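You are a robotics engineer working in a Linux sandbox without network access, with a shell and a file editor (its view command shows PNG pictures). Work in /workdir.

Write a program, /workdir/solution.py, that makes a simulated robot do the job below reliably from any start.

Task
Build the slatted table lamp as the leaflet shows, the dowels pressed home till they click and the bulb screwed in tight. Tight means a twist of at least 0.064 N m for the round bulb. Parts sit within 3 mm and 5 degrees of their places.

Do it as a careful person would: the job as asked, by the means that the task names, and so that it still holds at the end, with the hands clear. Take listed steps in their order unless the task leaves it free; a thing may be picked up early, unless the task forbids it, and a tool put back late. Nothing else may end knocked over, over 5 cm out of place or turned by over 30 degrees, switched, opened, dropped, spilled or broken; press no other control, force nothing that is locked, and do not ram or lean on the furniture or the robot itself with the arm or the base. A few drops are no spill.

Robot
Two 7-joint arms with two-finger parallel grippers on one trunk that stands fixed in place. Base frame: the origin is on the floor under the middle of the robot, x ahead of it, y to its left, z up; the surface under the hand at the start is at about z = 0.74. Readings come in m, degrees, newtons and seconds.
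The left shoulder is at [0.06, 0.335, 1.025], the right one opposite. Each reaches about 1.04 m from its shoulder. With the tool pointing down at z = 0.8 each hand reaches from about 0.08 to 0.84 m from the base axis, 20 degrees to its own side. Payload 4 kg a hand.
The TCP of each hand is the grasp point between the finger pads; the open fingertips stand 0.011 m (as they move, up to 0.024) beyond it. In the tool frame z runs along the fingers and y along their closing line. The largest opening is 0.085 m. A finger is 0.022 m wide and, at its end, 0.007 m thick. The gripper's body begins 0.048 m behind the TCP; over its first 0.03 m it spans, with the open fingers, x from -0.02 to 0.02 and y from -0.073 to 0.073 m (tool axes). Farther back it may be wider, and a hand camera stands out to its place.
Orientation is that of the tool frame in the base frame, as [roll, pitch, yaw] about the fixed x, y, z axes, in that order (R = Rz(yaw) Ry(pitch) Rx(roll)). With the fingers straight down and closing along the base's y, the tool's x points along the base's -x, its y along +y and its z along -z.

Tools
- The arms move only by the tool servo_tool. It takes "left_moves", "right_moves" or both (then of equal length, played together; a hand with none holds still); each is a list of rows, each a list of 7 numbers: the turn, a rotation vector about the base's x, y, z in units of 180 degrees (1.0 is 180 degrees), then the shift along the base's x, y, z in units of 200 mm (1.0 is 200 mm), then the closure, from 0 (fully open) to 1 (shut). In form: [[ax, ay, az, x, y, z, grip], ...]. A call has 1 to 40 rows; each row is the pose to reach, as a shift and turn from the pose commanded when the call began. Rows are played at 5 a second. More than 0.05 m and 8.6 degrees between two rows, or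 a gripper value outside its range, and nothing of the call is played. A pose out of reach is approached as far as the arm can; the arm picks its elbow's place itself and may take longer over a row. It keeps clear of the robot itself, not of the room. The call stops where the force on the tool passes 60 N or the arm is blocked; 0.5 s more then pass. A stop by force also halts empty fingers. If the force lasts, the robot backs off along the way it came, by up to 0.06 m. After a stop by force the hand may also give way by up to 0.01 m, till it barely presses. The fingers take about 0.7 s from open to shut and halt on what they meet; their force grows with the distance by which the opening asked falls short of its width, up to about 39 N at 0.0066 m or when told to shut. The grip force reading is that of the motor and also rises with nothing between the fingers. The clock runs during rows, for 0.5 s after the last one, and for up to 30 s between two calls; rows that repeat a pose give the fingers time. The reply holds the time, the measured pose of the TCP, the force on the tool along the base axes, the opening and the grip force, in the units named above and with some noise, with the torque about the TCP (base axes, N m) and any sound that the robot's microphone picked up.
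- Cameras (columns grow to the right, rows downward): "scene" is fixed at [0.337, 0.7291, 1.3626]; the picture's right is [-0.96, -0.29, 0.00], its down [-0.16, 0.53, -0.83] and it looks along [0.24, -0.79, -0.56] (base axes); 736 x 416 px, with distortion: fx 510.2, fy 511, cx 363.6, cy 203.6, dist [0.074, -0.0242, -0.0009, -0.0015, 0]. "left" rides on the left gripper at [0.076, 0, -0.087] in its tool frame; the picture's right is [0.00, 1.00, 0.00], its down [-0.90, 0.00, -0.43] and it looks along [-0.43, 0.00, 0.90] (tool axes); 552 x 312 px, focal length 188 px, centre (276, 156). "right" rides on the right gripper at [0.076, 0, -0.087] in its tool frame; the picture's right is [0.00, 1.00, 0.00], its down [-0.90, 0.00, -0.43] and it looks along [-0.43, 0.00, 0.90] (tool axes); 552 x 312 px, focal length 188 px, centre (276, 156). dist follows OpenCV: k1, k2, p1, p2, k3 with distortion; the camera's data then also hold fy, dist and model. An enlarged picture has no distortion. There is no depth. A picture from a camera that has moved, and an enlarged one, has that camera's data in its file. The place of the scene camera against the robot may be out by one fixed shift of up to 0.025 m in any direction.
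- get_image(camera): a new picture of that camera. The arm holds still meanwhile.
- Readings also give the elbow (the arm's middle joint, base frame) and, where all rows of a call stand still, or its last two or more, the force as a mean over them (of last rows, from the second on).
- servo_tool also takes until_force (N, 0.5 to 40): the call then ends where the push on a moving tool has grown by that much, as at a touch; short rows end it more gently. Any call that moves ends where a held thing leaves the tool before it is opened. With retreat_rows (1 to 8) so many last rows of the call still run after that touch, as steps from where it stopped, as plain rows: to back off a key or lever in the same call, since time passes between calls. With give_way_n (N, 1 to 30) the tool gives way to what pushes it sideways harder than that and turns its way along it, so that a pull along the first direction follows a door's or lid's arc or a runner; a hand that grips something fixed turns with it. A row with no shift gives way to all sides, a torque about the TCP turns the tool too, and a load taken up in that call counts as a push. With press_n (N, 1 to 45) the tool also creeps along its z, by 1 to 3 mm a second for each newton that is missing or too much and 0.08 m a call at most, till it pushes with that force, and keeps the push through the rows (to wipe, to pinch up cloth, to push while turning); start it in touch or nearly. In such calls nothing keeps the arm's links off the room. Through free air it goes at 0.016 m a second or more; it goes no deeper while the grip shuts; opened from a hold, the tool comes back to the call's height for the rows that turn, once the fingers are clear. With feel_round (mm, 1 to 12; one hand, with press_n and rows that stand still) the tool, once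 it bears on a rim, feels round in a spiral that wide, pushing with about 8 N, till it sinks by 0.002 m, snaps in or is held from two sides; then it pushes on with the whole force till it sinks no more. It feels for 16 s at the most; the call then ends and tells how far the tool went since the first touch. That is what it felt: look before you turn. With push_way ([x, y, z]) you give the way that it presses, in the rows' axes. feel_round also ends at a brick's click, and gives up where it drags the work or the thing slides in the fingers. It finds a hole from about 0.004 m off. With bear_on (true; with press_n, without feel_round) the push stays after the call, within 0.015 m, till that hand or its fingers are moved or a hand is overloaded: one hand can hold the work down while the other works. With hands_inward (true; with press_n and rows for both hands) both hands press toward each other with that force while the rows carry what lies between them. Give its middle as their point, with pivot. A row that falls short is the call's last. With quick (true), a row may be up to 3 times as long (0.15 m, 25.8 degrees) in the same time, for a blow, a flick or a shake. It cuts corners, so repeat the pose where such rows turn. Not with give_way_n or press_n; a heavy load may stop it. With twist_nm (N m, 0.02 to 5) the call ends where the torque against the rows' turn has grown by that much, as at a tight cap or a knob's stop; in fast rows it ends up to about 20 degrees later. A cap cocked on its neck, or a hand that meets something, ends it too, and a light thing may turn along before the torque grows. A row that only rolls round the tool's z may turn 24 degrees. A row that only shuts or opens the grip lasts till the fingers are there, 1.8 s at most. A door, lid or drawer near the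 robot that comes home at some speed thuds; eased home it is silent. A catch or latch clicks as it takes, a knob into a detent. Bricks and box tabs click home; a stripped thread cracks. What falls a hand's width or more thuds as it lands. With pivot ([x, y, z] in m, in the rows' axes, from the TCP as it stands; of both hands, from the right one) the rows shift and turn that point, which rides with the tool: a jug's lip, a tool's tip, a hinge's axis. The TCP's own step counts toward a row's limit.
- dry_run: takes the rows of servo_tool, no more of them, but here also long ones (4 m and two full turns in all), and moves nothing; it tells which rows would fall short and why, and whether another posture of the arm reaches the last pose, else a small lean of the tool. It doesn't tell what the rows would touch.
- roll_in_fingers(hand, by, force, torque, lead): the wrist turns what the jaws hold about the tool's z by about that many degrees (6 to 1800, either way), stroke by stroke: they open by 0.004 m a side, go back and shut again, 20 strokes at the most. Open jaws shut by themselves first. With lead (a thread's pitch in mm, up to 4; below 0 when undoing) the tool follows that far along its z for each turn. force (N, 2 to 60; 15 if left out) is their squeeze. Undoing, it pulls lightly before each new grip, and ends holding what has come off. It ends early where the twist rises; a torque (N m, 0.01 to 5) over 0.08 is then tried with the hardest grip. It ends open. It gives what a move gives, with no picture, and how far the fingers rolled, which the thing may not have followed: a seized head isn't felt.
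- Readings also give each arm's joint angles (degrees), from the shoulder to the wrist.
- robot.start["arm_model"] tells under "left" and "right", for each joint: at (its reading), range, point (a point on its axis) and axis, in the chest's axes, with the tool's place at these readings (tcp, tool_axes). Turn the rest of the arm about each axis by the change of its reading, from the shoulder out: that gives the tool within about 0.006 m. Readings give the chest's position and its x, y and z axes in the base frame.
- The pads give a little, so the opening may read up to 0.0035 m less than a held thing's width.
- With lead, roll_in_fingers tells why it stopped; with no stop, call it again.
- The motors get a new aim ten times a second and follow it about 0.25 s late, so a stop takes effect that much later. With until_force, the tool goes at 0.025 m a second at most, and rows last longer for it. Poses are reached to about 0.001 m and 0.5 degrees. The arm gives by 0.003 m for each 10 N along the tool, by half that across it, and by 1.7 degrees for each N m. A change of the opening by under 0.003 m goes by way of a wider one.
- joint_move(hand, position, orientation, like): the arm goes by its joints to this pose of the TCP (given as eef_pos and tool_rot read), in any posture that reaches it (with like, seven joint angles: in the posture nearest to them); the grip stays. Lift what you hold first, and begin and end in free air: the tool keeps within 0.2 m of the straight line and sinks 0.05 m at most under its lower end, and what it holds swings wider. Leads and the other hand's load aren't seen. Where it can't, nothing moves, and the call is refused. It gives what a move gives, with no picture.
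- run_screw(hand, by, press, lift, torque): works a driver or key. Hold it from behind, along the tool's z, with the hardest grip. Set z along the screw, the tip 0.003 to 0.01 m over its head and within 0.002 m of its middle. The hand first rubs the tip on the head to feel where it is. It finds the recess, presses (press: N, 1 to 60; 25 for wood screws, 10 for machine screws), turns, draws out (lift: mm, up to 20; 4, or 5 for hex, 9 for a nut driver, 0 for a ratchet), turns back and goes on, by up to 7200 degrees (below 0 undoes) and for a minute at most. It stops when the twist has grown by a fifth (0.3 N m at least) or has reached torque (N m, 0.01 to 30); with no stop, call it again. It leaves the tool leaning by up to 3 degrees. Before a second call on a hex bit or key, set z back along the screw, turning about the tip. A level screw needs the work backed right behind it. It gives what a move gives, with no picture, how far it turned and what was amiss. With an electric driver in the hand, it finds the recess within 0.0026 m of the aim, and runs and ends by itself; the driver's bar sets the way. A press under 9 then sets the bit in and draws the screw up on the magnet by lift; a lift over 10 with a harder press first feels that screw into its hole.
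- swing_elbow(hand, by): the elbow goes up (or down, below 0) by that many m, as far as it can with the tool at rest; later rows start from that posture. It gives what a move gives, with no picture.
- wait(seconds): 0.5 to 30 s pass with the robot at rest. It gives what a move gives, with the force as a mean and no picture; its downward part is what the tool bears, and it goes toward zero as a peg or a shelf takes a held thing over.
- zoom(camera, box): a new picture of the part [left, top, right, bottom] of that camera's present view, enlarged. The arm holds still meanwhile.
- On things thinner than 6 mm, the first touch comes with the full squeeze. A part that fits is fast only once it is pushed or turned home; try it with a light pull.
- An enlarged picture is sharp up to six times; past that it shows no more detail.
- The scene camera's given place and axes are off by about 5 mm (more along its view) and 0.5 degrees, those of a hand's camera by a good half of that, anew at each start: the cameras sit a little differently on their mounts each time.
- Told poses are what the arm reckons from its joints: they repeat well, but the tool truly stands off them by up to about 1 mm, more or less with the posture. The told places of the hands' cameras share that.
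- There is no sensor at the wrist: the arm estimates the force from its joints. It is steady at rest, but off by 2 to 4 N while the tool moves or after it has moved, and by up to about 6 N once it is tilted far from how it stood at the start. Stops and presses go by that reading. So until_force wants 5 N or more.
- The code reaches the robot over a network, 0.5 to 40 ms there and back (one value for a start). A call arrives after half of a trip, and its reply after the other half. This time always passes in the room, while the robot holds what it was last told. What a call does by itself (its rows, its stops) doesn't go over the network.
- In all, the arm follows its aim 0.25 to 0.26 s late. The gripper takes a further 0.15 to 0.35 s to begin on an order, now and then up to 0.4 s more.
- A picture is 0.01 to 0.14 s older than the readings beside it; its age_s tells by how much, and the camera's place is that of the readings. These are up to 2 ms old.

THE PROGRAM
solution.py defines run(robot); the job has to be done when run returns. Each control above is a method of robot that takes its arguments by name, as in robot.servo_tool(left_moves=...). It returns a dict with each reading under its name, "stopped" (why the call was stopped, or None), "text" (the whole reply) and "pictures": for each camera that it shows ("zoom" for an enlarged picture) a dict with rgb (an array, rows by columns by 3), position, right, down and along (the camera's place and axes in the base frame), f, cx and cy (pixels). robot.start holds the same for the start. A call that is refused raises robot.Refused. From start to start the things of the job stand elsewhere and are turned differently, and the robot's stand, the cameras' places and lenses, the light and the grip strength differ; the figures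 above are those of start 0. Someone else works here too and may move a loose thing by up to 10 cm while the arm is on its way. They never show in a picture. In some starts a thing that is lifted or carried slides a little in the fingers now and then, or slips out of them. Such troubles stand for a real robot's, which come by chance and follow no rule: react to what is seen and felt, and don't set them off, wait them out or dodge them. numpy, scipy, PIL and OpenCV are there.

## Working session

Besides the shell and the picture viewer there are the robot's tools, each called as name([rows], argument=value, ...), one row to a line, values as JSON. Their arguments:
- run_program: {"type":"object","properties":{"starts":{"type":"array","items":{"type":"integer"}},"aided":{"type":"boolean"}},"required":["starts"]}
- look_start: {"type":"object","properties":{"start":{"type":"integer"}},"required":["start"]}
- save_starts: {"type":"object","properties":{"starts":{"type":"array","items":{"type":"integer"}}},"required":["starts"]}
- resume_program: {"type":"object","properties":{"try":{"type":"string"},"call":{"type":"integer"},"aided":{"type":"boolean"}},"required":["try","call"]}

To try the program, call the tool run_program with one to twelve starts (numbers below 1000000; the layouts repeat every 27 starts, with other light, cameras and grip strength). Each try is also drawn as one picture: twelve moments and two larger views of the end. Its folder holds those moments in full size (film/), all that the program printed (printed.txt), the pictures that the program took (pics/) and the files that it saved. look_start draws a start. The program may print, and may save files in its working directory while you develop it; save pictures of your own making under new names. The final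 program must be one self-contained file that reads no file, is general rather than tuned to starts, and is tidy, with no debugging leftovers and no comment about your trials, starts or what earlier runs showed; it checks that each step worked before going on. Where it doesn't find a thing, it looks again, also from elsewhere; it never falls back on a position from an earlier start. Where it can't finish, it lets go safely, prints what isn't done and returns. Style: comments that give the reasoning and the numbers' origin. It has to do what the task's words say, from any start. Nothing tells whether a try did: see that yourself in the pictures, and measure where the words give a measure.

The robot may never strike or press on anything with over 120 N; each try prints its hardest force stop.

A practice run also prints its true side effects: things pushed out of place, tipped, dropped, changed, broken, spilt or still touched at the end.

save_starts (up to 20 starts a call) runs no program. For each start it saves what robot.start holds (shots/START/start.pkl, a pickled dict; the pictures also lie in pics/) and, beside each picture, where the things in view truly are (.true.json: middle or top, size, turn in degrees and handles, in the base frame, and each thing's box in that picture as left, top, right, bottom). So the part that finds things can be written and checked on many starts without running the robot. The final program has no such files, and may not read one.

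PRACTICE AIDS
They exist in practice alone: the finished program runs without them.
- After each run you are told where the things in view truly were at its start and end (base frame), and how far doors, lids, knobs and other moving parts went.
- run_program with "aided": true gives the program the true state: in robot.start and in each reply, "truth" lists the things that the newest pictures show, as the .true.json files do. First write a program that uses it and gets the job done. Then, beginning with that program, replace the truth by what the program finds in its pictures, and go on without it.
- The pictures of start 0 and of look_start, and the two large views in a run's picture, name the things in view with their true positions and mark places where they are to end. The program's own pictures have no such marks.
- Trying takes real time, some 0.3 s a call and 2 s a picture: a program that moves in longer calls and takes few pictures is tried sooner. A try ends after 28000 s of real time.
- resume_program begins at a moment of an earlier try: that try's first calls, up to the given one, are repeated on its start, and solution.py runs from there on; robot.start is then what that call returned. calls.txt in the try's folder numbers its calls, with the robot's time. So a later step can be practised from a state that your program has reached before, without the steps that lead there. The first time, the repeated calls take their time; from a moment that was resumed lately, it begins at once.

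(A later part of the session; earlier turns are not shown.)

View /tmp/a.png

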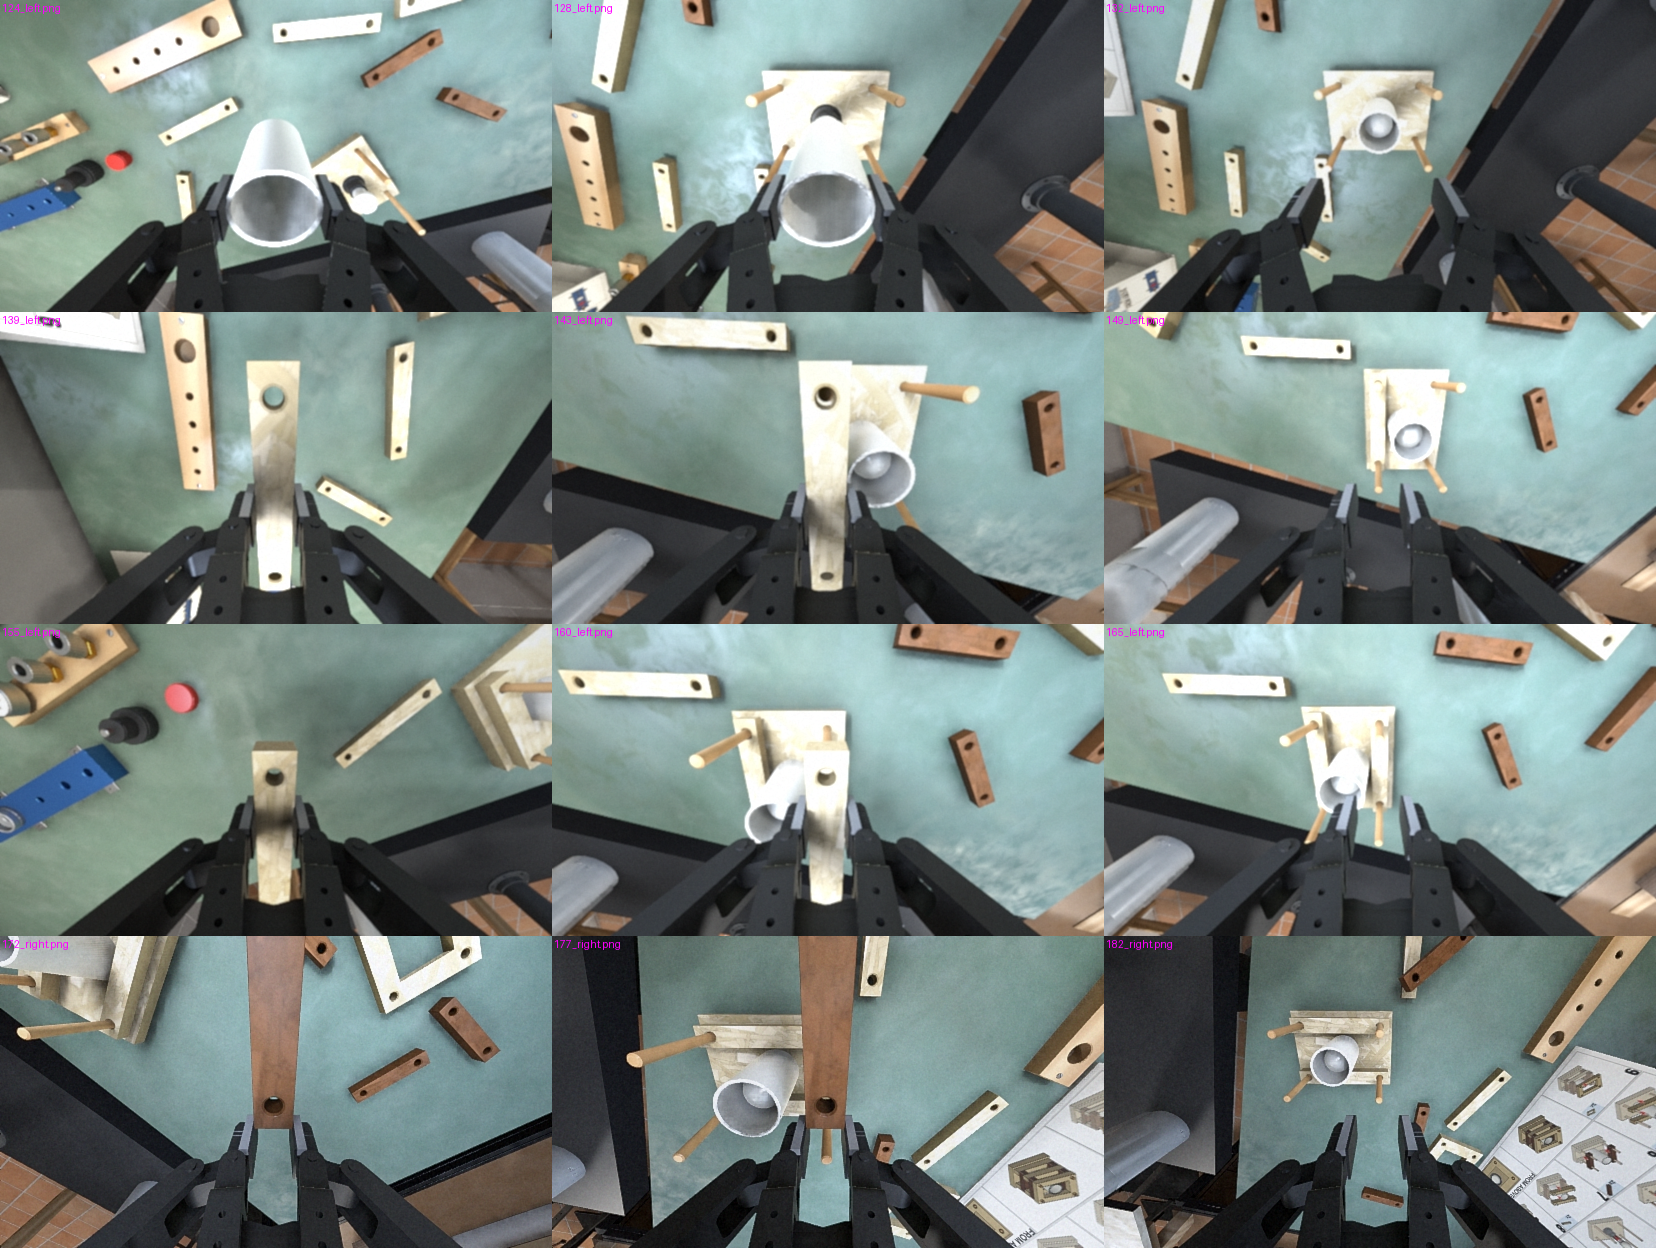

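```bash
cd /workdir
mkdir -p src; cat > src/20_pose.py <<'EOF'
# ---------------------------------------------------------------- poses (4 x 4 matrices)

def pose(xyz=(0, 0, 0), turn=(0, 0, 0)):
    """A pose from a position and a rotation vector in degrees."""
    T = np.eye(4)
    T[:3, :3] = Rotation.from_rotvec(np.array(turn, float), degrees=True).as_matrix()
    T[:3, 3] = xyz
    return T


def flat(x, y, z, yaw=0.0):
    return pose((x, y, z), (0, 0, yaw))


def turned(axis, angle):
    return pose(turn=np.eye(3)['xyz'.index(axis)] * angle)


def raised(T, dz):
    return pose((0, 0, dz)) @ T


def apply(T, points):
    return np.asarray(points) @ T[:3, :3].T + T[:3, 3]


def rotvec(R):
    return Rotation.from_matrix(R[:3, :3]).as_rotvec(degrees=True)


def heading(v):
    return np.degrees(np.arctan2(v[1], v[0]))


def wrap(angle, period=360):
    return (angle + period / 2) % period - period / 2


def unit(v):
    return v / np.maximum(norm(v, axis=-1, keepdims=True), 1e-12)


def swing(a, b):
    """The rotation vector of the shortest turn from direction a to direction b."""
    axis = np.cross(a, b)
    return unit(axis) * np.degrees(np.arctan2(norm(axis), np.dot(a, b)))


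def tool_pose(xyz, yaw, lean=(0, 0, 0)):
    """Fingers down and the camera's side towards yaw, then leaned by a rotation vector."""
    return pose(xyz, lean) @ turned('z', yaw) @ turned('x', 180)


def yaw_and_lean(T):
    lean = swing(-UP, T[:3, 2])
    return heading((pose(turn=-lean) @ T)[:3, 0]), lean


EOF
cat > src/10_head.py <<'EOF'
import cv2
import numpy as np
from numpy.linalg import inv, norm
from scipy.optimize import least_squares
from scipy.spatial import ConvexHull
from scipy.spatial.transform import Rotation

UP = np.array([0.0, 0.0, 1.0])
TABLE = 0.74

EOF
cat > /tmp/survey.py <<'EOF'
import pickle
SHOULDER={'left':np.array([0.06,0.335,1.025]),'right':np.array([0.06,-0.335,1.025])}
class Arm:
    def __init__(s,rob,name):
        s.rob=rob; s.name=name; s.sh=SHOULDER[name]; s.side=1 if name=='left' else -1; s.grip=0.
    @property
    def T(s):
        r=s.rob.last; T=pose(r[s.name+'_eef_pos']); T[:3,:3]=Rotation.from_euler('xyz',r[s.name+'_tool_rot'],degrees=True).as_matrix(); return T
    def wrist(s,T): return T[:3,3]-0.3095*T[:3,2]-s.sh
    def neutral(s,T): return heading(s.wrist(T))-s.side*20
    def reachable(s,T):
        for _ in range(60):
            w=s.wrist(T)
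            if norm(w)<0.72: break
            ax=unit(np.cross(T[:3,2],w)); p=T[:3,3].copy(); T=pose(turn=ax)@T; T[:3,3]=p
        return T
    def move(s,T1):
        T0=s.T; y0,l0=yaw_and_lean(T0); y1,l1=yaw_and_lean(T1)
        c=s.neutral(T0)-s.side*s.rob.last[s.name+'_joint angles'][6]
        y0=c+wrap(y0-c); c=s.neutral(T1); y1=c+wrap(y1-c)
        n=int(np.ceil(1.5*max(norm(T1[:3,3]-T0[:3,3])/0.045,(abs(y1-y0)+norm(l1-l0))/8)))+1
        u=np.arange(1,n+1)/n; u=u*u*(3-2*u)
        P=[tool_pose(T0[:3,3]*(1-a)+T1[:3,3]*a,y0+(y1-y0)*a,l0+(l1-l0)*a) for a in u]+[T1]*2
        ref=T0
        for i in range(0,len(P),20):
            rows=[[*(rotvec(T@inv(ref))/180),*((T[:3,3]-ref[:3,3])/0.2),s.grip] for T in P[i:i+20]]
            s.rob.last=s.rob.r.servo_tool(**{s.name+'_moves':np.array(rows).tolist()}); ref=P[i:i+20][-1]
        r=s.rob.last; print(s.name,r['t'],np.round(s.T[:3,3]-T1[:3,3],4),r[s.name+'_joint angles'],r['stopped'], round(y1-c))
class Rob: pass
def run(robot):
    R=Rob(); R.r=robot; R.last=robot.start
    A={n:Arm(R,n) for n in SHOULDER}
    out=[]
    def shot(a,box=None):
        r=robot.zoom(camera=a.name,box=box) if box else robot.get_image(camera=a.name)
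        p=r['pictures']['zoom' if box else a.name]
        out.append(dict(pic=p,hand=a.name,T=a.T,w=R.last[a.name+'_grip_width'],truth=r.get('truth')))
    def view(a,x,y,h,yaw):
        T=tool_pose((x,y,TABLE+h),yaw)
        for _ in range(3):
            T=a.reachable(T)
            d=T[:3,:3]@unit(np.array([-0.117,0,0.993])); cam=np.array([x,y,TABLE])-d*h/-d[2]
            T[:3,3]=cam-T[:3,:3]@[0.076,0,-0.087]
        a.move(a.reachable(T))
    a=A['right']; a.move(tool_pose((0.4,-0.55,1.05),90))
    a=A['left']
    for x,y in ((0.45,0.3),(0.75,0.3),(0.75,0.0),(0.45,0.0)):
        view(a,x,y,0.37,0); shot(a); shot(a,[112,0,440,185])
    a.move(tool_pose((0.4,0.45,1.05),0))
    a=A['right']
    for x,y in ((0.45,-0.45),(0.75,-0.45),(0.75,-0.15),(0.45,-0.15)):
        view(a,x,y,0.37,0); shot(a); shot(a,[112,0,440,185])
    pickle.dump(out,open('survey.pkl','wb'))
EOF
cat src/10_head.py src/20_pose.py /tmp/survey.py > solution.py
```

```text
(no output)
```

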